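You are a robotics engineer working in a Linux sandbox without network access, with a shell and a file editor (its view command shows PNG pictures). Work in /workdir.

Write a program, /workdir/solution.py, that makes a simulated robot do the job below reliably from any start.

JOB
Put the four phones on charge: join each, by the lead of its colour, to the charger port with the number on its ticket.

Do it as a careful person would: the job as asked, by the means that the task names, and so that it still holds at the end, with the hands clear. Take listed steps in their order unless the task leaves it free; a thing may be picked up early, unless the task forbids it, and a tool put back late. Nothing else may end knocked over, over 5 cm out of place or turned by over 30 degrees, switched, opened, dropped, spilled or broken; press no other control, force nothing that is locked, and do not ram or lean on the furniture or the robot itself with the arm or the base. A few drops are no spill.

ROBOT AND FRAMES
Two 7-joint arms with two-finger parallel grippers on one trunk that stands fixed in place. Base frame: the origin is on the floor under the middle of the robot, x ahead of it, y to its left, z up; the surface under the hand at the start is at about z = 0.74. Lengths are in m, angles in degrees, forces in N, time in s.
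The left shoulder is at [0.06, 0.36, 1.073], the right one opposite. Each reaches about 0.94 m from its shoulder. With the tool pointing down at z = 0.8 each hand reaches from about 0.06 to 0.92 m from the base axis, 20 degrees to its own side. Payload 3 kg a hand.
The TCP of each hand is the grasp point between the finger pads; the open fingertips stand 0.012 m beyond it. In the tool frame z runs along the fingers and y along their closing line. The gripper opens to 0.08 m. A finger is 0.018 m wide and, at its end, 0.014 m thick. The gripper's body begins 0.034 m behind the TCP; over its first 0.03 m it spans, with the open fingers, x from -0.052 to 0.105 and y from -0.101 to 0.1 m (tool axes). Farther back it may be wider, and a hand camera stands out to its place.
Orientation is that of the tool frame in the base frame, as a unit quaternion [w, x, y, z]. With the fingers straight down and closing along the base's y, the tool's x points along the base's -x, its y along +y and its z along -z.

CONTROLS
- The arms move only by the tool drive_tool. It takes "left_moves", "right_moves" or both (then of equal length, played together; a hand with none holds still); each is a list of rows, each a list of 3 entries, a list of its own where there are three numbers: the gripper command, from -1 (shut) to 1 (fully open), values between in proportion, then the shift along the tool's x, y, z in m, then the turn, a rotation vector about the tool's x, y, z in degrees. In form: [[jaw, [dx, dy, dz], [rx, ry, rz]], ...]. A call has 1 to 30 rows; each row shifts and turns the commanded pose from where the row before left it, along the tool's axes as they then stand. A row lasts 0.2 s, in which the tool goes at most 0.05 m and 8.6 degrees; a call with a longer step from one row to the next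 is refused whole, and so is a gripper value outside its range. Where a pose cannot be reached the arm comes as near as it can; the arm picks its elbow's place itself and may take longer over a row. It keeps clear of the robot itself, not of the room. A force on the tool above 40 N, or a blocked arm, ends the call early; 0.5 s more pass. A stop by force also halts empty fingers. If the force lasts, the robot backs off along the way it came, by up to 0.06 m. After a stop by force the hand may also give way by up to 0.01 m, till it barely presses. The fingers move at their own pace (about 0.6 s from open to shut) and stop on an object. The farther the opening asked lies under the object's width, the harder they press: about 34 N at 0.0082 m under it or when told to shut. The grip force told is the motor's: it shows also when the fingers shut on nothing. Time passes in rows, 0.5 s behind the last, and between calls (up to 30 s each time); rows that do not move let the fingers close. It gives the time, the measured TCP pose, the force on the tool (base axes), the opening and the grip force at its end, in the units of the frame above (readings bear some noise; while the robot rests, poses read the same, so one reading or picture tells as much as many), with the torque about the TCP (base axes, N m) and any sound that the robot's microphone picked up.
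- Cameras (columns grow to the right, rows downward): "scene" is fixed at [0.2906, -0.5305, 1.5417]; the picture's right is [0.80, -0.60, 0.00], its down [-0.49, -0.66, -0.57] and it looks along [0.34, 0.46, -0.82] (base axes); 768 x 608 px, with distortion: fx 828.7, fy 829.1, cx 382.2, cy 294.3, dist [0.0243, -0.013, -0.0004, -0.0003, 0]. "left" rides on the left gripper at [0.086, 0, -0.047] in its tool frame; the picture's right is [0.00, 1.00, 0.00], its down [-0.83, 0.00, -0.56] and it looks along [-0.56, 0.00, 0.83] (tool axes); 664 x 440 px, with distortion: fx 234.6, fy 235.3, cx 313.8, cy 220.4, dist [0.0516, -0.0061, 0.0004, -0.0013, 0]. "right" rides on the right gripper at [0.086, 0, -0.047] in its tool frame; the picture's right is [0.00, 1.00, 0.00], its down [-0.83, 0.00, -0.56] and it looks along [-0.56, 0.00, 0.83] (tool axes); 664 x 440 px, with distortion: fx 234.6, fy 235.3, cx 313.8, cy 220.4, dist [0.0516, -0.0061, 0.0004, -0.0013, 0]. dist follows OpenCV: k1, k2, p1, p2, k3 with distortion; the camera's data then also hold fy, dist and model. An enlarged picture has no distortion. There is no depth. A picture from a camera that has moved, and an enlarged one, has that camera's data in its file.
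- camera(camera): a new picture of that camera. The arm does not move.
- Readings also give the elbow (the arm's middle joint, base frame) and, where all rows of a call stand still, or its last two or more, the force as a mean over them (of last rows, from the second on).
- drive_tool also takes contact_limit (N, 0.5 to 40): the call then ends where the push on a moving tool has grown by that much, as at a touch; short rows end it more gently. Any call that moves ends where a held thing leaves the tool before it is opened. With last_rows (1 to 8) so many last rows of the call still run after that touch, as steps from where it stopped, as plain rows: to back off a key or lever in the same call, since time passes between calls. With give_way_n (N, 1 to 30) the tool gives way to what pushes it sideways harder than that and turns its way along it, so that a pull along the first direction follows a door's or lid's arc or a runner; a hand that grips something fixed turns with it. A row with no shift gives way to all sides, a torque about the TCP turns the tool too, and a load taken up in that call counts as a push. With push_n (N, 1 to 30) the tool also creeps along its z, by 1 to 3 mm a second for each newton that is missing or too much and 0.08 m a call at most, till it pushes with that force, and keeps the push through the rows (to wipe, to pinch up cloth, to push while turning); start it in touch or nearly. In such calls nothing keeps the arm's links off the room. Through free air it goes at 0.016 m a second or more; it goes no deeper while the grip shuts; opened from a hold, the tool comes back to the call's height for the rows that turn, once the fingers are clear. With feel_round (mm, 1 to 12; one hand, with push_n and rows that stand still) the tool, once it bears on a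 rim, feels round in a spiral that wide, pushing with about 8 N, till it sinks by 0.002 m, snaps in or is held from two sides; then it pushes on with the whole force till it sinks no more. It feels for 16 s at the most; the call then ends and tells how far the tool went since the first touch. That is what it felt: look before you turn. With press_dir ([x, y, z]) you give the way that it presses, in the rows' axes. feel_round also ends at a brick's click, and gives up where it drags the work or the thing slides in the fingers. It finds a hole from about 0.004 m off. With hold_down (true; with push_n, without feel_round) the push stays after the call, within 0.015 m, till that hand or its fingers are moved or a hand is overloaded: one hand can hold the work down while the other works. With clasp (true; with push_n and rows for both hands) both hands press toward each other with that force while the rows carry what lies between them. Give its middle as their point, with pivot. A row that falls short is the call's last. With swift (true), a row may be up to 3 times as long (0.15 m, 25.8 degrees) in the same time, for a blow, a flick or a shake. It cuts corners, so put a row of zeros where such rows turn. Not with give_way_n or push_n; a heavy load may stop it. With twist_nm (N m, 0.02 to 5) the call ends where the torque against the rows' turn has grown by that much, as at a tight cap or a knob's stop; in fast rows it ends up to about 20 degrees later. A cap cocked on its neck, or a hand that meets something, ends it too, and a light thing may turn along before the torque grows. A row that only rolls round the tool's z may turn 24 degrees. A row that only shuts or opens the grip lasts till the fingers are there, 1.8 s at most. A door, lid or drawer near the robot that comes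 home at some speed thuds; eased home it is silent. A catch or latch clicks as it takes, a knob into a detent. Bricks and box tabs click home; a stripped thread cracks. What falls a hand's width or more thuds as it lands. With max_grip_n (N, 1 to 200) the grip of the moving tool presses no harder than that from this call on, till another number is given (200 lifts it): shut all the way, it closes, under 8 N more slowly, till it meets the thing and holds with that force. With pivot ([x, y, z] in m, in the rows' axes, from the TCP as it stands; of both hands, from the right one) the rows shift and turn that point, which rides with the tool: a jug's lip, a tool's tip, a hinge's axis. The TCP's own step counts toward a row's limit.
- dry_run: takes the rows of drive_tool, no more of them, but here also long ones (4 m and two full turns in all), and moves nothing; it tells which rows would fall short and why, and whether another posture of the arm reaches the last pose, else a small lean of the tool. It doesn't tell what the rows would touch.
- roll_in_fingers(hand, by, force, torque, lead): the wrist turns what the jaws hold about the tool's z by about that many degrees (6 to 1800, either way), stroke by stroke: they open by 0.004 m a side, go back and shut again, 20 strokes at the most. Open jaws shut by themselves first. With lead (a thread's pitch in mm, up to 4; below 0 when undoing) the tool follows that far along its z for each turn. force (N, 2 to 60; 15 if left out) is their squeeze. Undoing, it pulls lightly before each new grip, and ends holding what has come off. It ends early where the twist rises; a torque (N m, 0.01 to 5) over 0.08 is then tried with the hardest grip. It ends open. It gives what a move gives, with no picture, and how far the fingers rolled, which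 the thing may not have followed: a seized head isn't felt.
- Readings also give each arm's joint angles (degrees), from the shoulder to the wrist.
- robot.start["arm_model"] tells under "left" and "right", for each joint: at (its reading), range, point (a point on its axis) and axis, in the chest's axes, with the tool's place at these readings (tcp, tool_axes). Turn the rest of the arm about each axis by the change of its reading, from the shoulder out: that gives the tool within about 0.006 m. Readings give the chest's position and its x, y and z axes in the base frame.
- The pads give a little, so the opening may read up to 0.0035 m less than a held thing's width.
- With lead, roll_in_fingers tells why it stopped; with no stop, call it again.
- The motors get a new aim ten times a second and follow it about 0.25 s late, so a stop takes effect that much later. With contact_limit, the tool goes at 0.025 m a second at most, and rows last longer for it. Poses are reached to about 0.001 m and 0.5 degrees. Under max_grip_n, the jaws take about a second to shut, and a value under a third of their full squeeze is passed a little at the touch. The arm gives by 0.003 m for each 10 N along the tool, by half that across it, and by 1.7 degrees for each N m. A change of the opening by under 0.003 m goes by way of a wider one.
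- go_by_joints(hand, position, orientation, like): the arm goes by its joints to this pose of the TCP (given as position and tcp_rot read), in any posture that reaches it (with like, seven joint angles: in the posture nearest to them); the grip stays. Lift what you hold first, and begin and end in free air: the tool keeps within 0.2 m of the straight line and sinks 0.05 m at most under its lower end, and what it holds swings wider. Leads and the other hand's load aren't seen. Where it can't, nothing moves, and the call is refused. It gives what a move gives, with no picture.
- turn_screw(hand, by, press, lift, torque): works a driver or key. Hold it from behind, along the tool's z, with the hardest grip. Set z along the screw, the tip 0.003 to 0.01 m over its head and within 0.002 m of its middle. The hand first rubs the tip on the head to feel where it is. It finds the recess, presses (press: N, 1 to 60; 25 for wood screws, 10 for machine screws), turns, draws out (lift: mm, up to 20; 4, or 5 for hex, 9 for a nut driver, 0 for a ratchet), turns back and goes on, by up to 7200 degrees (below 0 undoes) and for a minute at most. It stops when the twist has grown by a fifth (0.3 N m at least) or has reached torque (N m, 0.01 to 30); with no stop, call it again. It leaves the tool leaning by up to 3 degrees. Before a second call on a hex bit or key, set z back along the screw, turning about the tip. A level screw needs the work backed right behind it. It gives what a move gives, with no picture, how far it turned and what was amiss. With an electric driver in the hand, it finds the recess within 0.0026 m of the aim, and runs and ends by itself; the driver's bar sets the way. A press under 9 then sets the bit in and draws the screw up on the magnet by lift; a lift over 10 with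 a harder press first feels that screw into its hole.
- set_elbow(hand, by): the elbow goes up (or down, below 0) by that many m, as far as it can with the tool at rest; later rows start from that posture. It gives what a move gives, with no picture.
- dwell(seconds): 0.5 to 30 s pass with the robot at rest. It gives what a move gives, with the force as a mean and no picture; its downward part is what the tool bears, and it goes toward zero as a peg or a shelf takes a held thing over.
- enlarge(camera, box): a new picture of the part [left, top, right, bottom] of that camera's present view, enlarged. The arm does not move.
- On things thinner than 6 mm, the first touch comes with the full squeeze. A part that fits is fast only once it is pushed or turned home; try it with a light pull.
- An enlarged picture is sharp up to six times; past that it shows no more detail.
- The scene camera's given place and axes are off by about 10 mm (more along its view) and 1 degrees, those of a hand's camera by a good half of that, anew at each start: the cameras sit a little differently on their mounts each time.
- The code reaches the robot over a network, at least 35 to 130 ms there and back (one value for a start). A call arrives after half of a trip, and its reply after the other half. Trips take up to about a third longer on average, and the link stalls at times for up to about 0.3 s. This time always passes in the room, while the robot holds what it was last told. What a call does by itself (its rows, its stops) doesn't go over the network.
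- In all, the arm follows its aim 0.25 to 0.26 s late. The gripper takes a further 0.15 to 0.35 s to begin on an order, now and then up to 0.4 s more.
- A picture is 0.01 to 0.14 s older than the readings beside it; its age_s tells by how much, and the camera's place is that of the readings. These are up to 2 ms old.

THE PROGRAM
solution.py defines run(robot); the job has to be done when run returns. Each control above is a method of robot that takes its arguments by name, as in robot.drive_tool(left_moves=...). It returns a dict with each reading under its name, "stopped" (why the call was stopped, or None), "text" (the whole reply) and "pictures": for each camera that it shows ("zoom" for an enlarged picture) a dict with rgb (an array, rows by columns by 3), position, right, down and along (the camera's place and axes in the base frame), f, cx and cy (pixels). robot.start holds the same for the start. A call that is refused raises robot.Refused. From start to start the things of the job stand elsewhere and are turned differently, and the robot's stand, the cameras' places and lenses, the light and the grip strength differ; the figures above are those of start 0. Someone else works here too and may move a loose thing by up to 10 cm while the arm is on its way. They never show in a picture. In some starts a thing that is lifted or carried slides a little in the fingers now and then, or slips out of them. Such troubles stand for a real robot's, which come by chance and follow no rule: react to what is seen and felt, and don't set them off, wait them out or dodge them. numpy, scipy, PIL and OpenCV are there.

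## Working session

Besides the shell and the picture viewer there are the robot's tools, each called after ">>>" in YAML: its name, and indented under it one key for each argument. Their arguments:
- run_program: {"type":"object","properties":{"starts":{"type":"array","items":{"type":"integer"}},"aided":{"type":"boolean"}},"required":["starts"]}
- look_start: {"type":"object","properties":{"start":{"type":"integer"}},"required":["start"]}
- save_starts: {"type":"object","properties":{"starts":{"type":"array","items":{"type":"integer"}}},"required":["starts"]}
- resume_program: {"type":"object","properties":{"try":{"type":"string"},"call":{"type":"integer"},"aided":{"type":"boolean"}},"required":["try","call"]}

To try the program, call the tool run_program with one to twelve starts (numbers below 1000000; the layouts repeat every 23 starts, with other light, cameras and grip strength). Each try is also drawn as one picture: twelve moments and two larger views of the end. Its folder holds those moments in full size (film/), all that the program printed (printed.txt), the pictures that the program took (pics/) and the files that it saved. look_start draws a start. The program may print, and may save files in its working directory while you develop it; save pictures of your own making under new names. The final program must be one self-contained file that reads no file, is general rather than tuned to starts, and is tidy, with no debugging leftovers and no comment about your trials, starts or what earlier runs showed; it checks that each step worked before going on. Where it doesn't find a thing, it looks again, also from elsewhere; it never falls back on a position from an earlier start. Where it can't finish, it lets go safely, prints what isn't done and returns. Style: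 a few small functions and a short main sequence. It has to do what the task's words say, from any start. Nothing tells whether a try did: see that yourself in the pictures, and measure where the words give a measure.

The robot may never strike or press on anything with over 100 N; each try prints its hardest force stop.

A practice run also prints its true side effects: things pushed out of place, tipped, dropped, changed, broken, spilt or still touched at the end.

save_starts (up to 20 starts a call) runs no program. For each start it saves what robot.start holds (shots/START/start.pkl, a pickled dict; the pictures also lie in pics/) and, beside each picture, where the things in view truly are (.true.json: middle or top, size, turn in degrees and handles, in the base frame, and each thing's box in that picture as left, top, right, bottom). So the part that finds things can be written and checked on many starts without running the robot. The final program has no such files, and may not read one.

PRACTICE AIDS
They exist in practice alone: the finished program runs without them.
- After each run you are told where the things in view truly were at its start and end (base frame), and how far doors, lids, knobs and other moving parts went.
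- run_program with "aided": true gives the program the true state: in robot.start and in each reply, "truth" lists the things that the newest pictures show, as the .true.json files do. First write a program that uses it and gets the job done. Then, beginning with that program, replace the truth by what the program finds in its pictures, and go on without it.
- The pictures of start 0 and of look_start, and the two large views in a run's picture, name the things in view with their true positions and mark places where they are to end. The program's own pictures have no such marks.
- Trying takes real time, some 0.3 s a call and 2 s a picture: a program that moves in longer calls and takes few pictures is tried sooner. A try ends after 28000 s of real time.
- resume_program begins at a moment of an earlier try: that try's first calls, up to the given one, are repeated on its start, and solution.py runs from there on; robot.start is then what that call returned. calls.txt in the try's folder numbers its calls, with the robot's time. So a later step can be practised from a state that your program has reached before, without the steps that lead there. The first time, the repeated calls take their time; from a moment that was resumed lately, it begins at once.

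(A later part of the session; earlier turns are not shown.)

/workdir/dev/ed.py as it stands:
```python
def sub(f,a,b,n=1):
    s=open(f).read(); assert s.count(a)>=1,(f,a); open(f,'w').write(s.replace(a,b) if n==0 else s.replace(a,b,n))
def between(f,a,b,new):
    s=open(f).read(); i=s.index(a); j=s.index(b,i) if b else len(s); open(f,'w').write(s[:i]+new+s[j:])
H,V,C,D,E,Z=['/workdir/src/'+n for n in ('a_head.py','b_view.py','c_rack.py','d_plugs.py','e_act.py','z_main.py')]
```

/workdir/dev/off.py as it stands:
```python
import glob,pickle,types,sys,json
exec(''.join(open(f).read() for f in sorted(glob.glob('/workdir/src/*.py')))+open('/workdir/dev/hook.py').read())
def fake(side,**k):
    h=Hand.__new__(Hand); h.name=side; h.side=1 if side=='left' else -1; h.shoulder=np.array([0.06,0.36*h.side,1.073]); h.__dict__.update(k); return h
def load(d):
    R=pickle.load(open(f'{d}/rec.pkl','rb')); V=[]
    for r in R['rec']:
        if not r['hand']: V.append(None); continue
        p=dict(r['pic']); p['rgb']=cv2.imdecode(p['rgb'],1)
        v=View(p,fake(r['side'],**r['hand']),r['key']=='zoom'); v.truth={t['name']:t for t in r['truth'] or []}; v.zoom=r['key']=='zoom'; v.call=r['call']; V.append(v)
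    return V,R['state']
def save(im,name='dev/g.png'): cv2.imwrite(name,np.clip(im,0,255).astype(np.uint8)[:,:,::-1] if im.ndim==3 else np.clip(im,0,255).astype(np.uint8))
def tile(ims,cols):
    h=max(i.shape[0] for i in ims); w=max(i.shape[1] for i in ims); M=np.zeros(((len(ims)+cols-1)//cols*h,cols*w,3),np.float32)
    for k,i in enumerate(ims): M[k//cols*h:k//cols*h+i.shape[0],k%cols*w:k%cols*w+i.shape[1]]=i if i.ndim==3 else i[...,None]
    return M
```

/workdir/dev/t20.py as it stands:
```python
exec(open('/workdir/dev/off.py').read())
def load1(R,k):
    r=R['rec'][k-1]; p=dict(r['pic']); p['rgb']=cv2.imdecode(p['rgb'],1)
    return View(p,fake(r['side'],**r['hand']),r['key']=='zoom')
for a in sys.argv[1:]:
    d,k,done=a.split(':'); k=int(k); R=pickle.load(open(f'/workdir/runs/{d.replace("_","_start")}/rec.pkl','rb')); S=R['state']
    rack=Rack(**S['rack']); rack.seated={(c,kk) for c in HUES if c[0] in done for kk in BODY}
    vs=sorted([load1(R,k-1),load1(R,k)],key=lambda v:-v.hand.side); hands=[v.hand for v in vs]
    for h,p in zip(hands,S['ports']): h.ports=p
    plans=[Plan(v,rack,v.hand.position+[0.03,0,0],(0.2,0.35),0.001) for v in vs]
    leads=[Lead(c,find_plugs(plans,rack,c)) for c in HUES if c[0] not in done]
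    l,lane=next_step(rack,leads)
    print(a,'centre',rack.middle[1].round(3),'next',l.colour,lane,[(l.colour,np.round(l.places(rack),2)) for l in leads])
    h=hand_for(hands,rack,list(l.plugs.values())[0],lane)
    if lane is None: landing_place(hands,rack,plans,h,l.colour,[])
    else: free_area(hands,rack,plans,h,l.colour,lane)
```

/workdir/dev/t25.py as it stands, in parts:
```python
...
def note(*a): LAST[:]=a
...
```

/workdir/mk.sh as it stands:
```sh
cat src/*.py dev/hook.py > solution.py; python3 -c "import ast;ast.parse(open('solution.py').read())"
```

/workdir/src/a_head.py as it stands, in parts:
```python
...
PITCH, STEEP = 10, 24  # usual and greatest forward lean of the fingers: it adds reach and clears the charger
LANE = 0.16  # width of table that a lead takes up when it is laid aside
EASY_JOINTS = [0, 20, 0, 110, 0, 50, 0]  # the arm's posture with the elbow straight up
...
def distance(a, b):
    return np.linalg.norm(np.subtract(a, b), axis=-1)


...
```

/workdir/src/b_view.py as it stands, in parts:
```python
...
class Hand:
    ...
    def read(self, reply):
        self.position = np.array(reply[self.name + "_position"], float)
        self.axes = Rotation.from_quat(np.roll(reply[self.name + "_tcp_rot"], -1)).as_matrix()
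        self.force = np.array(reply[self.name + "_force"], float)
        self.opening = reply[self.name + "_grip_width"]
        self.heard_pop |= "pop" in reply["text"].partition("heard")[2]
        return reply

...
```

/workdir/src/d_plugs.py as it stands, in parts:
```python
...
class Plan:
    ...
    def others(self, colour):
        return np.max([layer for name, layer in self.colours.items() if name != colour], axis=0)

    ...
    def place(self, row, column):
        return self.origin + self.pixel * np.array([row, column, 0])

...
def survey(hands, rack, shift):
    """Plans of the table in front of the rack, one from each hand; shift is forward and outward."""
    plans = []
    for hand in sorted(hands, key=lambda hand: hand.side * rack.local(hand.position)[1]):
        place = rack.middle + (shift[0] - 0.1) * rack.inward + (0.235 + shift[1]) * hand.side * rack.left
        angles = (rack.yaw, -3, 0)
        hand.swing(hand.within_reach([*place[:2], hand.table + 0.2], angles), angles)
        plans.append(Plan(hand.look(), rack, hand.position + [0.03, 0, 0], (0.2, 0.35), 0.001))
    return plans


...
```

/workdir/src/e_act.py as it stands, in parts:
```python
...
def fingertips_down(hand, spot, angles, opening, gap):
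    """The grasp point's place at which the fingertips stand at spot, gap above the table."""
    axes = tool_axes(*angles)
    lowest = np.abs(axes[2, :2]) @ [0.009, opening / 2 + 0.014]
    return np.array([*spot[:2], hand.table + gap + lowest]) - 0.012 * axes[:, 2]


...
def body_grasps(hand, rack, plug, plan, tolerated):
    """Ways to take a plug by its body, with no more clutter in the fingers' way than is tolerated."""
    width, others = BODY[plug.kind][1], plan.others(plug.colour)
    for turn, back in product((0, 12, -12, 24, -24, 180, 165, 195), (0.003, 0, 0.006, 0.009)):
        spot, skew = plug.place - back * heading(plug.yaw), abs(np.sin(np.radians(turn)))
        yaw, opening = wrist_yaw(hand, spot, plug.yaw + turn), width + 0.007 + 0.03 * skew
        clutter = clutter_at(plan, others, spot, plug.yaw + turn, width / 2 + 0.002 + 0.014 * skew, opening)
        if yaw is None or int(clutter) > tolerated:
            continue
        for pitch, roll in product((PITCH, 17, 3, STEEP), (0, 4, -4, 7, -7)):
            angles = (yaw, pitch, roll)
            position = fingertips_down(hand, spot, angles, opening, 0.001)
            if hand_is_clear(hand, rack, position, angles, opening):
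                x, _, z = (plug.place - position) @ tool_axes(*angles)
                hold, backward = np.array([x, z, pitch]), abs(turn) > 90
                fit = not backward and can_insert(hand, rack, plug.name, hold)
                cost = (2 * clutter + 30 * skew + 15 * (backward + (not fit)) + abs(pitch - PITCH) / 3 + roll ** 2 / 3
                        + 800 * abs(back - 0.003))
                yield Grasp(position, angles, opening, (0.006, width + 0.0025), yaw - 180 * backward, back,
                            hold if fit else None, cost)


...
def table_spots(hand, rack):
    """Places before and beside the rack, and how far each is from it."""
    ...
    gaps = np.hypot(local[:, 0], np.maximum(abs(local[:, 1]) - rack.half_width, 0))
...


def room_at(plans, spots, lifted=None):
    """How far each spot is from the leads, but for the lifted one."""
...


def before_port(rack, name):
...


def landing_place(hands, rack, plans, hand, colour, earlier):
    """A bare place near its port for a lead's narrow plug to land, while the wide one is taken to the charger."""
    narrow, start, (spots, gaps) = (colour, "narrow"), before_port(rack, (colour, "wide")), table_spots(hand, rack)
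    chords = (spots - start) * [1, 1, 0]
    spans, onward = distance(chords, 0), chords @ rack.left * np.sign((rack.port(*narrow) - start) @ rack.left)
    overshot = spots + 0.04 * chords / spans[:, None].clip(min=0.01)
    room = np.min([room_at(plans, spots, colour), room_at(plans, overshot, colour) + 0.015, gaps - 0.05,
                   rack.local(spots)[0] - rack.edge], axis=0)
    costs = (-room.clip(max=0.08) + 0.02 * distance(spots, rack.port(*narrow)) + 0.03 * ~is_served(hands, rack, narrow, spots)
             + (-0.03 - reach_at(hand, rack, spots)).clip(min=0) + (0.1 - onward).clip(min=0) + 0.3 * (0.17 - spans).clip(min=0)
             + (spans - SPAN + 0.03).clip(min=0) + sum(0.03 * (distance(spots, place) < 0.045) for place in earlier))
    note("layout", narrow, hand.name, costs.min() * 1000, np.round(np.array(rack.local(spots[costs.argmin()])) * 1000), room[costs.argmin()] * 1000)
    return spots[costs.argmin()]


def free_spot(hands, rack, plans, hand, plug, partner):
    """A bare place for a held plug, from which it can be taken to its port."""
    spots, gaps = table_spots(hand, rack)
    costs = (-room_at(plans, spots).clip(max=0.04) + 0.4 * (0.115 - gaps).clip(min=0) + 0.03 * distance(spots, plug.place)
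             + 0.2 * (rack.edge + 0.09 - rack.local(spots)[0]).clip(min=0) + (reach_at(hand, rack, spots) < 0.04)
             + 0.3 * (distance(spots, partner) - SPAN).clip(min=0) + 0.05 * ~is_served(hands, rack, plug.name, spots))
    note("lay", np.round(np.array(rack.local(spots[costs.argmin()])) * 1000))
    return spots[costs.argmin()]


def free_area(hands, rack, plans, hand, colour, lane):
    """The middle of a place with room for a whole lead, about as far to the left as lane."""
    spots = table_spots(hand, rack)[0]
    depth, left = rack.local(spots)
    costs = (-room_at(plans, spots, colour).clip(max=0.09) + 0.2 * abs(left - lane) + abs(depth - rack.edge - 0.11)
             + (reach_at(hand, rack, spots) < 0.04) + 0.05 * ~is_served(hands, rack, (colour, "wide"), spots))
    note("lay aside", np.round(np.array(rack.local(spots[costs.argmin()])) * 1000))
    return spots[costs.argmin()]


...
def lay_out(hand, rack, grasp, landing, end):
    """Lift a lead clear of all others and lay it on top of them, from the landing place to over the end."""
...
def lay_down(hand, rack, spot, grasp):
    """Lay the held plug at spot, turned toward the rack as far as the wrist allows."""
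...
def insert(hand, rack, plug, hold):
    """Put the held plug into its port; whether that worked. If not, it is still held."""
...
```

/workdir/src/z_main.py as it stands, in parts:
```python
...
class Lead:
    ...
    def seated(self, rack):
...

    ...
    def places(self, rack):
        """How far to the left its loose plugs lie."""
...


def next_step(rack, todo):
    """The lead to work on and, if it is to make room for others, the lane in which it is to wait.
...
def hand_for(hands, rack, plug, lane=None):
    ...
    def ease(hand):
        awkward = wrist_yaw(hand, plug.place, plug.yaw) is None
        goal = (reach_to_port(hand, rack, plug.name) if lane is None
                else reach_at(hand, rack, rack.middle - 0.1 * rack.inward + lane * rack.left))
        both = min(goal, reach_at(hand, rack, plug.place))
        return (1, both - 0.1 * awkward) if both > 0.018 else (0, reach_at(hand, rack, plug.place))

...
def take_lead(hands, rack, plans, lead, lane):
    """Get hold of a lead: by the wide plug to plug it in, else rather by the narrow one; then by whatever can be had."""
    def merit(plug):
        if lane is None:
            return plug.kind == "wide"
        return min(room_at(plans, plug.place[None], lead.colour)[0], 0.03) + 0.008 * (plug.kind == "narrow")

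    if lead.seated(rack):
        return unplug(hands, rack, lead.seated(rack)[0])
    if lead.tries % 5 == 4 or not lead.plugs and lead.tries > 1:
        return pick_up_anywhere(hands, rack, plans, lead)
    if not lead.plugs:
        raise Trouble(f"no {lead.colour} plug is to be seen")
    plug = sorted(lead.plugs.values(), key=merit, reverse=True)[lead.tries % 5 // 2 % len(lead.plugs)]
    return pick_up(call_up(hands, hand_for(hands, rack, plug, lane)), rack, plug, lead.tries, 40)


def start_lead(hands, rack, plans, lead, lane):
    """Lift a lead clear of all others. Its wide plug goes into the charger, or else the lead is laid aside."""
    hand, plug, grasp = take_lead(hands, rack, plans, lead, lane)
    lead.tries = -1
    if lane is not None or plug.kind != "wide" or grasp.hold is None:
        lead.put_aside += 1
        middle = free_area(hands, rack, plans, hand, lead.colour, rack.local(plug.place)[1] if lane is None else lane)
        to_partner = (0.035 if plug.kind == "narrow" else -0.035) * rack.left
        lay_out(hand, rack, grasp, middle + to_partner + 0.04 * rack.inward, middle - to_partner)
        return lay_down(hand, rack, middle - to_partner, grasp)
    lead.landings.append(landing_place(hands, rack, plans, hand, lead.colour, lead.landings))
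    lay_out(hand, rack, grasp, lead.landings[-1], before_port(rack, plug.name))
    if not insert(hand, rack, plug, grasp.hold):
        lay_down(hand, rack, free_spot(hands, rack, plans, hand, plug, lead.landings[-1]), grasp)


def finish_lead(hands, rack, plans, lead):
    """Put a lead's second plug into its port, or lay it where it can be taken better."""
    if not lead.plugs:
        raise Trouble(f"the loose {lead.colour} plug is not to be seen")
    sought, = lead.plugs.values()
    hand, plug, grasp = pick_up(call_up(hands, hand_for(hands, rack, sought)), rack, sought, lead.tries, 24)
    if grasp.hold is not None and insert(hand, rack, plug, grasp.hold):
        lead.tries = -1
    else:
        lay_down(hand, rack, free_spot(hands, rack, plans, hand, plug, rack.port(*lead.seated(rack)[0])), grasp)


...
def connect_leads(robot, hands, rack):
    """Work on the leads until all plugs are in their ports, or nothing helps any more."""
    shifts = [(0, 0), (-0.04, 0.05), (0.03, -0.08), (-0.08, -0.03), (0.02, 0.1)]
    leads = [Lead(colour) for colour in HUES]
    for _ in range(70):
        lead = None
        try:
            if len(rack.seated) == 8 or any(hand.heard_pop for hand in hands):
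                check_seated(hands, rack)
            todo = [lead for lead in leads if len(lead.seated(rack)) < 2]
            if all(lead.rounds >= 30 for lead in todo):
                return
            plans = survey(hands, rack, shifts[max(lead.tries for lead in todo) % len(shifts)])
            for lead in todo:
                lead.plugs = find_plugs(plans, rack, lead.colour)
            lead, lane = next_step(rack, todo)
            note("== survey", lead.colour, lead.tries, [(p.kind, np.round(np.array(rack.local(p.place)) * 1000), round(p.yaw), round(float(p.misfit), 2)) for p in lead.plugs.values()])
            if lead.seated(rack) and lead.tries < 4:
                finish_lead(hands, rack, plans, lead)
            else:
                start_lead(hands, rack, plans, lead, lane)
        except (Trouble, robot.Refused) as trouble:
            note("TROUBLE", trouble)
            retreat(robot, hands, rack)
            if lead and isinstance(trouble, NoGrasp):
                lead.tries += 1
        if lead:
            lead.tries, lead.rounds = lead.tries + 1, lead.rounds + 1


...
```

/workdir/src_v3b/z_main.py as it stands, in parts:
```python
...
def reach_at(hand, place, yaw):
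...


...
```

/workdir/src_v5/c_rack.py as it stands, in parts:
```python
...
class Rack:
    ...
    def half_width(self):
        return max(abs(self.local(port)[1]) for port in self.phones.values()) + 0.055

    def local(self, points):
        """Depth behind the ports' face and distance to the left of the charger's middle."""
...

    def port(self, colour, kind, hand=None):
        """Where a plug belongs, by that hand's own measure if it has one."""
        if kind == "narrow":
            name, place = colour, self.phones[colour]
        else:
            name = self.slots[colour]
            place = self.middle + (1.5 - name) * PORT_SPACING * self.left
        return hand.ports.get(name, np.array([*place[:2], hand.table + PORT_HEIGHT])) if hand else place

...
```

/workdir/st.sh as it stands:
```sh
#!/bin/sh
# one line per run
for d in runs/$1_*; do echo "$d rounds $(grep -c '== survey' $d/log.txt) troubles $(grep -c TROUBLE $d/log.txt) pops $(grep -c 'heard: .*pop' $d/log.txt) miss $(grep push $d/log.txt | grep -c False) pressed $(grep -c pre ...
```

View /workdir/dev/g.png

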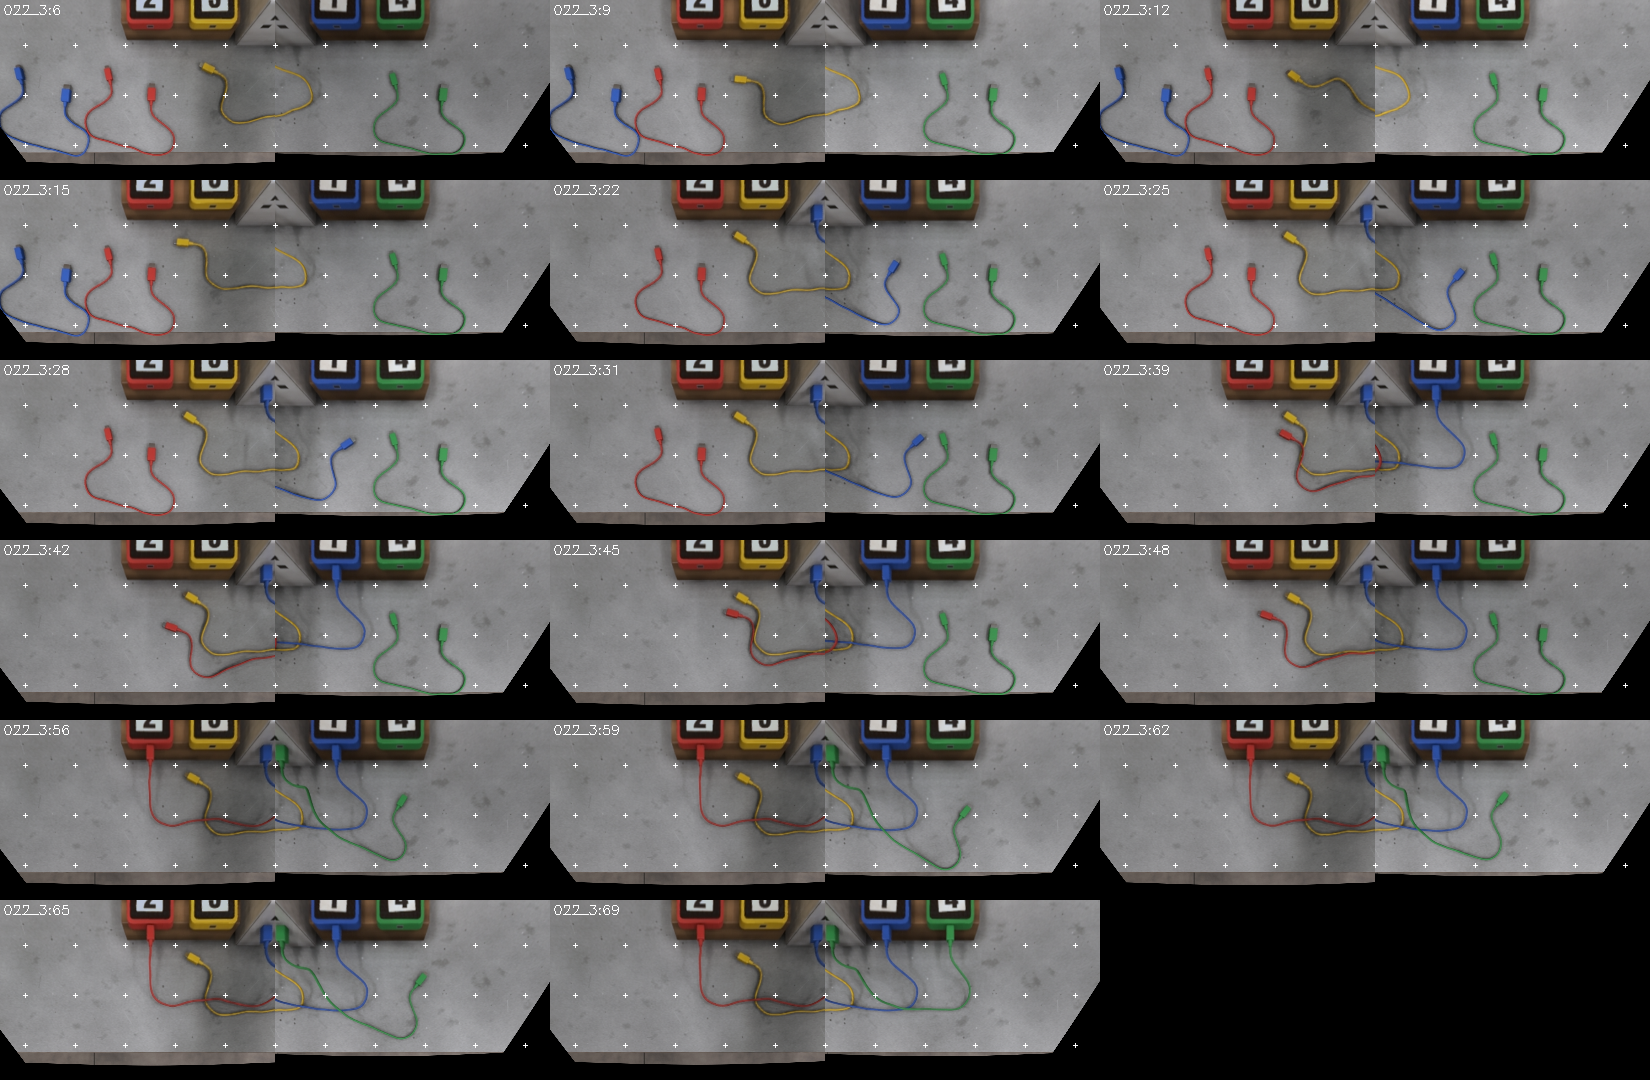

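```bash
cd /workdir
cat lg.sh; ./lg.sh runs/020_start4 "grasp|gripped|close|lay" 150 | awk -F'[[ ]' '$2>=478 && $2<=580' | cut -c1-150; echo; ./lg.sh runs/020_start3 "gripped|hold|lay" 150 | awk -F'[[ ]' '($2>=845 && $2<=869)||($2>=916 && $2<=994)'; echo; awk '$1>=294 && $1<=312 || $1>=376 && $1<=386' runs/020_start5/trace.txt | sed -E 's/ J \[[^]]*\]//' | cut -c1-150
```

```text
#!/bin/sh
# usage: lg.sh rundir pattern width
sed -E 's/array//g; s/np.float(32|64)//g; s/np.(True|False)_/\1/g; s/([0-9]\.[0-9]{3})[0-9]+/\1/g; s/[a-z_]+=//g; s/[()]//g; s/ +/ /g; s/, /,/g; s/ [0-9]+s p/ p/; s/\x27//g; s/\[ /[/g; s/ ,/,/g; s/\b0\././g' $1/log.txt | grep -E "${2:-.}" | grep -v "TEXT .*out of reach.*row 1 row" | uniq -f2 | cut -c1-${3:-160}
[482 p71] close Pluggreen,wide,[.714,-.323,.743 ],-40.5,.138,False [.14,.44,.21,.46] TRUE,[.,-.2,8.033],-166.5,100,[.738,.764]
[482 p71] grasp right 5 [-40. 10. 4.] ahead 3 True
[488 p71] gripped .007 [-.3 -.2 4.4]
[489 p71] lay aside [-106. -283.]
[509 p74] close Pluggreen,wide,[.660,-.286,.743 ],46.5,.121,False [.12,.45,.33,.49] TRUE,[.2,-.4,5.033],-2.5,90,[.74,.755]
[509 p74] grasp right 12 [22. 10. .] ahead 3 True
[517 p74] gripped .017 [-.3 .1 -.5]
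[518 p74] lay aside [-106. -244.]
[538 p77] close Pluggreen,wide,[.656,-.240,.743 ],-4.5,.089,False [.09,.46,.32,.49] TRUE,[-1.,-.2,5.033],178.5,86,[.739,.756]
[538 p77] grasp right 0 [-4. 10. .] ahead 3 True
[544 p77] gripped .016 [-1.2 .1 2.6]
[545 p77] lay aside [-106. -244.]
[566 p80] close Pluggreen,wide,[.659,-.248,.743 ],-33.0,.166,False [.17,.49,.39,.53] TRUE,[.,.3,5.033],178.0,82,[.739,.757]
[566 p80] grasp right 8 [-33. 10. 4.] ahead 0 True
[573 p80] gripped .015 [-.2 .5 -.9]
[574 p80] layout green,narrow right -74.71 [-134. -244.] 77.54

[856 p121] gripped .007 [-.4 .2 -.5]
[857 p121] lay [-116. 194.]
[927 p130] gripped .007 [. .3 -.1]
[928 p130] lay [-116. 244.]
[948 p132] gripped .014 [.2 -.6 .4]
[950 p132] layout red,narrow right -53.86 [-106. 204.] 56.31
[958 p133] hold [-4.232 7.153 9.399] from [-4. 10. 10.] .341 TRUE,[-5.407,-.216,7.288],63,180.0
[981 p136] gripped .007 [-.8 .4 .7]
[982 p136] lay [-116. 244.]

294 right n1 jaw -0.57 d [-0.4 -0.5 -0.7] lim None -> [0.6717, 0.016, 0.7631] F [-0.2, -1.0, -0.3] w 0.0173 
295 right n8 jaw -0.57 d [ 0.4  0.1 11.3] lim 5 -> [0.6716, 0.0163, 0.753] F [0.5, -0.2, -0.2] w 0.0173 
296 right n1 jaw -1.00 d [0 0 0] lim None -> [0.6716, 0.0162, 0.7529] F [-0.4, 0.2, -0.2] w 0.0028 
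297 right n7 jaw -1.00 d [ -0.   -0.  -91.6] lim None -> [0.6716, 0.0179, 0.8436] F [0.4, -0.4, -0.9] w 0.0025 
298 right n22 jaw -1.00 d [102.9  23.1  -1.1] lim None -> [0.6148, -0.1149, 0.8448] F [1.5, 2.0, -0.1] w 0.0025 
299 right n6 jaw -1.00 d [-12.9   4.6  83.3] lim None -> [0.6024, -0.1157, 0.7609] F [-0.1, 0.7, 0.1] w 0.0025 
300 right n4 jaw -1.00 d [-1.7 -0.8  7.4] lim 5 -> [0.6, -0.1151, 0.7538] F [0.2, -0.2, 0.2] w 0.0025 
301 right n1 jaw -0.76 d [0 0 0] lim None -> [0.6001, -0.1151, 0.7538] F [-0.3, -0.6, -0.5] w 0.0087 
302 right n8 jaw -0.76 d [ -0.1   0.  -90.7] lim None -> [0.6, -0.1135, 0.8436] F [0.1, -0.1, -0.6] w 0.0088 
303 right n25 jaw -0.76 d [ -36.7 -104.3  -23.1] lim None -> [0.7525, -0.0788, 0.8599] F [0.0, -0.6, -1.3] w 0.0087 
306 right n2 jaw -0.76 d [ 11.9  -0.1 -68.7] lim None -> [0.7515, -0.0792, 0.929] F [-0.2, -0.6, 0.3] w 0.0087 
308 left n14 jaw -0.45 d [-148.4 -496.    89.9] lim None -> [0.7425, 0.0454, 0.858] F [-0.8, 0.3, -0.2] w 0.022 
311 left n3 jaw -0.38 d [  0.7 -31.3  12. ] lim None -> [0.7407, 0.0138, 0.8439] F [-0.8, -0.1, 0.4] w 0.0253 
312 left n1 jaw -0.38 d [ 2.6  0.4 17.9] lim None -> [0.7406, 0.0144, 0.8257] F [0.3, 0.0, 0.7] w 0.0253 
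376 right n8 jaw -0.52 d [ 1.1 -0.1 11. ] lim 5 -> [0.6426, -0.1194, 0.7537] F [-0.3, -0.5, 0.3] w 0.0194 stopped in row 8 (right hand): the force on 
377 right n1 jaw -1.00 d [0 0 0] lim None -> [0.6426, -0.1194, 0.7537] F [0.9, 0.0, 0.1] w 0.012 
378 right n7 jaw -1.00 d [-15.7  -0.3 -89.4] lim None -> [0.6427, -0.1201, 0.8454] F [-0.3, -0.1, -0.3] w 0.012 
379 right n15 jaw -1.00 d [46.6  3.  -7.2] lim None -> [0.6436, -0.1739, 0.8447] F [0.1, -0.1, -0.3] w 0.012 
380 right n6 jaw -1.00 d [14.4  0.  80.5] lim None -> [0.6442, -0.1732, 0.7623] F [0.4, -0.3, -0.2] w 0.012 
381 right n4 jaw -1.00 d [1.1 0.6 7.3] lim 5 -> [0.6443, -0.1746, 0.7546] F [0.6, -0.1, -0.7] w 0.012 
382 right n1 jaw -0.53 d [0 0 0] lim None -> [0.6443, -0.1745, 0.7545] F [0.0, -0.5, -0.5] w 0.0188 
383 right n8 jaw -0.53 d [-15.4  -0.2 -88.7] lim None -> [0.6453, -0.175, 0.8447] F [-0.1, -0.5, 0.5] w 0.0188 
384 right n3 jaw -0.53 d [-14.8   0.2 -83.5] lim None -> [0.6467, -0.1742, 0.9298] F [0.0, -0.7, -0.3] w 0.0188 
```

```bash
cd /workdir && python - <<'EOF'
exec(open('dev/ed.py').read())
sub(H,'LANE = 0.16 ','LANE = 0.185 ')
sub(C,'for port in self.phones.values()) + 0.055','for port in self.phones.values()) + 0.045')
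sub(C,'''    def port(self, colour''','''    def place(self, depth, left):
        """The place at the height of the ports that has these local coordinates."""
        return self.middle + depth * self.inward + left * self.left

    def way(self, colour):
        """1 if the phone stands to the left of its charger port, else -1."""
        return np.sign((self.port(colour, "narrow") - self.port(colour, "wide")) @ self.left)

    def port(self, colour''')
sub(D,'(0.235 + shift[1])','(0.245 + shift[1])'); sub(D,'hand.table + 0.2], angles)','hand.table + 0.22], angles)')
between(E,'def landing_place(','def free_spot','''def landing_place(rack, plans, hand, colour, earlier):
    """A bare place toward its phone for a lead's narrow plug to land, while the wide one is taken to the charger."""
    spots, gaps = table_spots(hand, rack)
    ideal = rack.place(-0.09, rack.local(rack.port(colour, "wide"))[1] + 0.195 * rack.way(colour))
    costs = (-room_at(plans, spots, colour).clip(max=0.045) + 0.4 * distance(spots[:, :2], ideal[:2]) + (0.07 - gaps).clip(min=0)
             + (-0.05 - reach_at(hand, rack, spots)).clip(min=0) + sum(0.03 * (distance(spots, place) < 0.025) for place in earlier))
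    note("layout", (colour, "narrow"), hand.name, costs.min() * 1000, np.round(np.array(rack.local(spots[costs.argmin()])) * 1000), 0)
    return spots[costs.argmin()]


''')
sub(E,'abs(depth - rack.edge - 0.11)','abs(depth - rack.edge - 0.115)')
sub(E,'fingertips_down(hand, spot, angles, opening, 0.001)','fingertips_down(hand, spot, angles, opening, 0.0013)')
sub(Z,'''by the wide plug to plug it in, else rather by the narrow one; then by whatever can be had.''','''by the wide plug, unless other leads crowd it; later tries take whatever can be had.''')
sub(Z,'''        if lane is None:
            return plug.kind == "wide"
        return min(room_at(plans, plug.place[None], lead.colour)[0], 0.03) + 0.008 * (plug.kind == "narrow")
''','''        return min(room_at(plans, plug.place[None], lead.colour)[0], 0.02) + (plug.kind == "wide") * (0.008 if lane else 1)
''')
between(Z,'def start_lead(','def finish_lead','''def lay_aside(hand, rack, plug, grasp, middle):
    """Lay a lead down in an open loop, its narrow plug on the side away from its phone.

    Lifted by the wide plug from there, the lead later sets its narrow plug down flat and facing the rack.
    """
    to_partner = 0.055 * rack.way(plug.colour) * (1 if plug.kind == "narrow" else -1) * rack.left
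    lay_out(hand, rack, grasp, middle + to_partner + 0.025 * rack.inward, middle - to_partner)
    lay_down(hand, rack, middle - to_partner, grasp)


def start_lead(hands, rack, plans, lead, lane):
    """Lift a lead clear of all others. Its wide plug goes into the charger, or else the lead is laid aside."""
    ready = lane is None and not lead.seated(rack) and lead.put_aside > 0
    hand, plug, grasp = take_lead(hands, rack, plans, lead, lane)
    lead.tries = -1
    if not ready or plug.kind != "wide" or grasp.hold is None:
        lead.put_aside += 1
        return lay_aside(hand, rack, plug, grasp, free_area(hands, rack, plans, hand, lead.colour, lane or hand.side * rack.half_width))
    lead.landings.append(landing_place(rack, plans, hand, lead.colour, lead.landings))
    lay_out(hand, rack, grasp, lead.landings[-1], before_port(rack, plug.name))
    if not insert(hand, rack, plug, grasp.hold):
        lay_down(hand, rack, free_spot(hands, rack, plans, hand, plug, lead.landings[-1]), grasp)


''')
sub(Z,'lead.seated(rack) and lead.tries < 4','lead.seated(rack) and lead.tries < 3')
sub(Z,'rack.middle - 0.1 * rack.inward + lane * rack.left','rack.place(-0.1, lane)')
EOF
sed -n '/^def next_step/,/^def hand_for/p' src/z_main.py
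```

```text
def next_step(rack, todo):
    """The lead to work on and, if it is to make room for others, the lane in which it is to wait.

    Leads are plugged in from the middle outward, so that each finds bare table before its ports.
    """
    order = sorted(todo, key=lambda lead: (lead.rounds // 12, not lead.seated(rack), abs(lead.ports(rack)).sum()))

    def is_in_the_way(lead):
        ports = [left for earlier in order[:order.index(lead)] for left in earlier.ports(rack)]
        return lead.put_aside < 3 and ports and any(min(ports) - 0.06 < left < max(ports) + 0.06 for left in lead.places(rack))

    loose = sorted((lead for lead in todo if lead.plugs and not lead.seated(rack)), key=lambda lead: lead.places(rack).mean())
    split = np.clip(sum(lead.places(rack).mean() < 0 for lead in loose), len(loose) - 2, 2)
    for side, row in ((1, loose[split:]), (-1, loose[:split][::-1])):  # each row from the middle outward
        if not order[0].seated(rack) and any(map(is_in_the_way, row)):
            if len(row) == 2 and row[1].put_aside < 3 and min(side * row[1].places(rack)) < rack.half_width + LANE / 2:
                return row[1], side * (rack.half_width + LANE)
            return row[0], side * rack.half_width
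    return order[0], None


def hand_for(hands, rack, plug, lane=None):
```

```bash
cd /workdir && python - <<'EOF'
exec(open('dev/ed.py').read())
between(Z,'def next_step(','def hand_for','''def next_step(rack, todo):
    """The lead to work on and, if it is to be laid aside, the lane in which it is to wait.

    All leads are laid aside first. They are plugged in from the middle outward, so that each finds bare table.
    """
    order = sorted(todo, key=lambda lead: (lead.rounds // 12, not lead.seated(rack), abs(lead.ports(rack)).sum()))

    def must_move(lead, least=0.0):
        ports = [left for earlier in order[:order.index(lead)] for left in earlier.ports(rack)]
        in_the_way = any(abs(left) < least or ports and min(ports) - 0.06 < left < max(ports) + 0.06 for left in lead.places(rack))
        return lead.put_aside == 0 or in_the_way and lead.put_aside < 3

    loose = sorted((lead for lead in todo if lead.plugs and not lead.seated(rack)), key=lambda lead: lead.places(rack).mean())
    split = np.clip(sum(lead.places(rack).mean() < 0 for lead in loose), len(loose) - 2, 2)
    for side, row in ((1, loose[split:]), (-1, loose[:split][::-1])):  # each row from the middle outward
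        if not order[0].seated(rack) and any(map(must_move, row)):
            outer = len(row) == 2 and must_move(row[1], rack.half_width + LANE / 2)
            return row[outer], side * (rack.half_width + outer * LANE)
    return order[0], None


''')
sub(Z,'    ready = lane is None and not lead.seated(rack) and lead.put_aside > 0\n','    ready = lane is None and not lead.seated(rack)\n')
sub(Z,'''        return lay_aside(hand, rack, plug, grasp, free_area(hands, rack, plans, hand, lead.colour, lane or hand.side * rack.half_width))
''','''        lane = lane or hand.side * max(rack.half_width, abs(rack.local(plug.place)[1]))
        return lay_aside(hand, rack, plug, grasp, free_area(hands, rack, plans, hand, lead.colour, lane))
''')
sub(Z,'return row[outer], side','return row[int(outer)], side')
sub('dev/t20.py','landing_place(hands,rack,plans,h,l.colour,[])','landing_place(rack,plans,h,l.colour,[])')
EOF
sh mk.sh; python dev/t20.py 020_3:21: 020_3:33: | cut -c1-100
```

```text
020_3:21: centre -0.04 next blue 0.47732892735505233 [('red', array([0.06, 0.02])), ('green', array(
lay aside [-97. 477.]
020_3:33: centre -0.04 next blue 0.47732892735505233 [('red', array([0.34, 0.29])), ('green', array(
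lay aside [-97. 477.]
```

>>> run_program:
  starts: [4,6,7,8,9,11]
  aided: true

```text
start 4: the program ran to its end; ended at 879 s after 509 calls; force stops 0; side effects: none; picture: runs/023_start4/film.png
truly, at the start (base frame, m): red charging lead middle [0.598, 0.079, 0.743]; wide red plug middle [0.662, 0.134, 0.744], turned -72.0 degrees; narrow red plug middle [0.689, 0.081, 0.744], turned -71.0 degrees; yellow charging lead middle [0.699, -0.407, 0.742]; wide yellow plug middle [0.75, -0.337, 0.744], turned -55.0 degrees; narrow yellow plug middle [0.782, -0.383, 0.744], turned -55.0 degrees; blue charging lead middle [0.683, 0.305, 0.742]; wide blue plug middle [0.769, 0.298, 0.744], turned -114.0 degrees; narrow blue plug middle [0.746, 0.247, 0.744], turned -114.0 degrees; green charging lead middle [0.574, -0.048, 0.742]; wide green plug middle [0.658, -0.074, 0.744], turned -128.0 degrees; narrow green plug middle [0.621, -0.122, 0.744], turned -127.0 degrees
truly, at the end (base frame, m): red charging lead middle [0.665, 0.119, 0.774]; wide red plug middle [0.747, -0.022, 0.786], turned -90.0 degrees; narrow red plug middle [0.747, 0.207, 0.786], turned 90.0 degrees; yellow charging lead middle [0.665, 0.056, 0.769]; wide yellow plug middle [0.747, -0.058, 0.786], turned -90.0 degrees; narrow yellow plug middle [0.747, 0.102, 0.786], turned 90.0 degrees; blue charging lead middle [0.669, -0.121, 0.768]; wide blue plug middle [0.747, 0.014, 0.786], turned 90.0 degrees; narrow blue plug middle [0.747, -0.183, 0.786], turned -90.0 degrees; green charging lead middle [0.664, -0.221, 0.77]; wide green plug middle [0.747, -0.094, 0.786], turned 90.0 degrees; narrow green plug middle [0.747, -0.287, 0.786], turned -90.0 degrees

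start 6: the program ran to its end; ended at 858 s after 518 calls; force stops 0; side effects: none; picture: runs/023_start6/film.png
truly, at the start (base frame, m): red charging lead middle [0.57, -0.067, 0.742]; wide red plug middle [0.633, -0.007, 0.744], turned -66.0 degrees; narrow red plug middle [0.656, -0.058, 0.744], turned -66.0 degrees; yellow charging lead middle [0.644, -0.252, 0.742]; wide yellow plug middle [0.727, -0.279, 0.744], turned -127.0 degrees; narrow yellow plug middle [0.693, -0.323, 0.744], turned -127.0 degrees; blue charging lead middle [0.626, 0.243, 0.742]; wide blue plug middle [0.713, 0.249, 0.744], turned -105.0 degrees; narrow blue plug middle [0.698, 0.195, 0.744], turned -105.0 degrees; green charging lead middle [0.603, -0.122, 0.745]; wide green plug middle [0.712, -0.15, 0.744], turned -121.0 degrees; narrow green plug middle [0.683, -0.198, 0.744], turned -121.0 degrees
truly, at the end (base frame, m): red charging lead middle [0.666, 0.072, 0.778]; wide red plug middle [0.747, -0.073, 0.786], turned -90.0 degrees; narrow red plug middle [0.747, 0.156, 0.786], turned 90.0 degrees; yellow charging lead middle [0.663, 0.005, 0.771]; wide yellow plug middle [0.747, -0.108, 0.786], turned -90.0 degrees; narrow yellow plug middle [0.747, 0.053, 0.786], turned 90.0 degrees; blue charging lead middle [0.668, -0.17, 0.768]; wide blue plug middle [0.747, -0.037, 0.786], turned 90.0 degrees; narrow blue plug middle [0.747, -0.233, 0.785], turned -90.0 degrees; green charging lead middle [0.645, -0.261, 0.772]; wide green plug middle [0.747, -0.144, 0.786], turned 90.0 degrees; narrow green plug middle [0.747, -0.337, 0.786], turned -90.0 degrees; case middle [0.7, 0.905, 0.761], turned -90.0 degrees

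start 7: the program ran to its end; ended at 788 s after 456 calls; force stops 0; side effects: none; picture: runs/023_start7/film.png
truly, at the start (base frame, m): red charging lead middle [0.631, -0.026, 0.742]; wide red plug middle [0.708, 0.015, 0.744], turned -81.0 degrees; narrow red plug middle [0.717, -0.04, 0.744], turned -81.0 degrees; yellow charging lead middle [0.664, -0.255, 0.742]; wide yellow plug middle [0.744, -0.22, 0.744], turned -85.0 degrees; narrow yellow plug middle [0.748, -0.276, 0.744], turned -85.0 degrees; blue charging lead middle [0.563, 0.195, 0.741]; wide blue plug middle [0.642, 0.232, 0.744], turned -83.0 degrees; narrow blue plug middle [0.648, 0.177, 0.744], turned -83.0 degrees; green charging lead middle [0.605, -0.071, 0.743]; wide green plug middle [0.691, -0.089, 0.745], turned -120.0 degrees; narrow green plug middle [0.659, -0.137, 0.744], turned -121.0 degrees
truly, at the end (base frame, m): red charging lead middle [0.666, 0.123, 0.779]; wide red plug middle [0.747, -0.023, 0.786], turned -90.0 degrees; narrow red plug middle [0.747, 0.207, 0.786], turned 90.0 degrees; yellow charging lead middle [0.665, 0.054, 0.769]; wide yellow plug middle [0.747, -0.058, 0.786], turned -90.0 degrees; narrow yellow plug middle [0.747, 0.102, 0.786], turned 90.0 degrees; blue charging lead middle [0.669, -0.121, 0.768]; wide blue plug middle [0.747, 0.014, 0.786], turned 90.0 degrees; narrow blue plug middle [0.747, -0.183, 0.786], turned -90.0 degrees; green charging lead middle [0.665, -0.222, 0.771]; wide green plug middle [0.747, -0.094, 0.786], turned 90.0 degrees; narrow green plug middle [0.747, -0.287, 0.786], turned -90.0 degrees

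start 8: the program ran to its end; ended at 730 s after 435 calls; force stops 0; side effects: none; picture: runs/023_start8/film.png
truly, at the start (base frame, m): red charging lead middle [0.621, -0.019, 0.742]; wide red plug middle [0.689, 0.035, 0.744], turned -71.0 degrees; narrow red plug middle [0.707, -0.018, 0.744], turned -71.0 degrees; yellow charging lead middle [0.726, -0.391, 0.742]; wide yellow plug middle [0.834, -0.365, 0.744], turned -93.0 degrees; narrow yellow plug middle [0.831, -0.421, 0.744], turned -93.0 degrees; blue charging lead middle [0.635, 0.206, 0.742]; wide blue plug middle [0.703, 0.26, 0.744], turned -70.0 degrees; narrow blue plug middle [0.722, 0.208, 0.744], turned -70.0 degrees; green charging lead middle [0.573, -0.198, 0.742]; wide green plug middle [0.624, -0.128, 0.744], turned -55.0 degrees; narrow green plug middle [0.656, -0.174, 0.744], turned -55.0 degrees
truly, at the end (base frame, m): red charging lead middle [0.667, 0.12, 0.779]; wide red plug middle [0.747, -0.023, 0.786], turned -90.0 degrees; narrow red plug middle [0.747, 0.207, 0.786], turned 90.0 degrees; yellow charging lead middle [0.647, 0.028, 0.773]; wide yellow plug middle [0.747, -0.058, 0.786], turned -90.0 degrees; narrow yellow plug middle [0.747, 0.103, 0.786], turned 90.0 degrees; blue charging lead middle [0.667, -0.119, 0.769]; wide blue plug middle [0.747, 0.014, 0.786], turned 90.0 degrees; narrow blue plug middle [0.747, -0.183, 0.786], turned -90.0 degrees; green charging lead middle [0.665, -0.223, 0.77]; wide green plug middle [0.747, -0.094, 0.786], turned 90.0 degrees; narrow green plug middle [0.747, -0.287, 0.786], turned -90.0 degrees

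start 9: the program ran to its end; ended at 773 s after 470 calls; force stops 0; side effects: none; picture: runs/023_start9/film.png
truly, at the start (base frame, m): red charging lead middle [0.63, 0.097, 0.742]; wide red plug middle [0.71, 0.069, 0.744], turned -127.0 degrees; narrow red plug middle [0.675, 0.028, 0.744], turned -126.0 degrees; yellow charging lead middle [0.592, -0.291, 0.742]; wide yellow plug middle [0.681, -0.307, 0.745], turned -112.0 degrees; narrow yellow plug middle [0.654, -0.354, 0.744], turned -118.0 degrees; blue charging lead middle [0.57, 0.23, 0.742]; wide blue plug middle [0.655, 0.28, 0.744], turned -73.0 degrees; narrow blue plug middle [0.646, 0.212, 0.744], turned -79.0 degrees; green charging lead middle [0.634, -0.22, 0.743]; wide green plug middle [0.714, -0.186, 0.744], turned -86.0 degrees; narrow green plug middle [0.718, -0.242, 0.744], turned -86.0 degrees
truly, at the end (base frame, m): red charging lead middle [0.667, 0.07, 0.779]; wide red plug middle [0.747, -0.073, 0.786], turned -90.0 degrees; narrow red plug middle [0.747, 0.157, 0.786], turned 90.0 degrees; yellow charging lead middle [0.665, 0.003, 0.77]; wide yellow plug middle [0.747, -0.108, 0.786], turned -90.0 degrees; narrow yellow plug middle [0.747, 0.052, 0.786], turned 90.0 degrees; blue charging lead middle [0.668, -0.17, 0.769]; wide blue plug middle [0.747, -0.037, 0.786], turned 90.0 degrees; narrow blue plug middle [0.747, -0.233, 0.786], turned -90.0 degrees; green charging lead middle [0.666, -0.272, 0.771]; wide green plug middle [0.747, -0.144, 0.786], turned 90.0 degrees; narrow green plug middle [0.747, -0.337, 0.786], turned -90.0 degrees

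start 11: the program ran to its end; ended at 748 s after 443 calls; force stops 0; side effects: none; picture: runs/023_start11/film.png
truly, at the start (base frame, m): red charging lead middle [0.614, 0.061, 0.743]; wide red plug middle [0.669, 0.128, 0.745], turned -58.0 degrees; narrow red plug middle [0.699, 0.081, 0.744], turned -58.0 degrees; yellow charging lead middle [0.625, -0.419, 0.742]; wide yellow plug middle [0.674, -0.347, 0.744], turned -53.0 degrees; narrow yellow plug middle [0.707, -0.392, 0.744], turned -53.0 degrees; blue charging lead middle [0.589, 0.207, 0.742]; wide blue plug middle [0.67, 0.239, 0.744], turned -87.0 degrees; narrow blue plug middle [0.673, 0.184, 0.744], turned -88.0 degrees; green charging lead middle [0.582, -0.109, 0.742]; wide green plug middle [0.669, -0.115, 0.744], turned -113.0 degrees; narrow green plug middle [0.647, -0.167, 0.744], turned -113.0 degrees
truly, at the end (base frame, m): red charging lead middle [0.667, 0.12, 0.777]; narrow red plug middle [0.747, 0.207, 0.786], turned 90.0 degrees; yellow charging lead middle [0.665, 0.053, 0.77]; narrow yellow plug middle [0.747, 0.102, 0.786], turned 90.0 degrees; blue charging lead middle [0.667, -0.12, 0.77]; wide blue plug middle [0.747, 0.014, 0.786], turned 90.0 degrees; narrow blue plug middle [0.747, -0.183, 0.786], turned -90.0 degrees; green charging lead middle [0.666, -0.223, 0.771]; wide green plug middle [0.747, -0.094, 0.786], turned 90.0 degrees; narrow green plug middle [0.747, -0.287, 0.786], turned -90.0 degrees
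```

```bash
cd /workdir && ./st.sh 023 | cut -c1-250; wc -l src/*.py; cat mk.sh; ls runs | tail -20
```

```text
runs/023_start11 rounds 12 troubles 0 pops 0 miss 0 pressed 0 stops 0 [443 748s p71] END 8 set()
runs/023_start4 rounds 14 troubles 0 pops 0 miss 0 pressed 0 stops 0 [509 879s p77] END 8 set()
runs/023_start6 rounds 14 troubles 1 pops 0 miss 1 pressed 0 stops 1 [518 858s p78] END 8 set()
runs/023_start7 rounds 13 troubles 0 pops 0 miss 0 pressed 0 stops 0 [456 788s p74] END 8 set()
runs/023_start8 rounds 12 troubles 0 pops 0 miss 0 pressed 0 stops 0 [435 730s p71] END 8 set()
runs/023_start9 rounds 12 troubles 0 pops 0 miss 1 pressed 0 stops 0 [470 773s p72] END 8 set()
   87 src/a_head.py
  171 src/b_view.py
  292 src/c_rack.py
  220 src/d_plugs.py
  359 src/e_act.py
  234 src/z_main.py
 1363 total
cat src/*.py dev/hook.py > solution.py; python3 -c "import ast;ast.parse(open('solution.py').read())"
017_start1
017_start10
017_start3
018_start0
018_start1
018_start10
018_start3
019_start10
020_start3
020_start4
020_start5
020_start6
021_start3
022_start3
023_start11
023_start4
023_start6
023_start7
023_start8
023_start9
```

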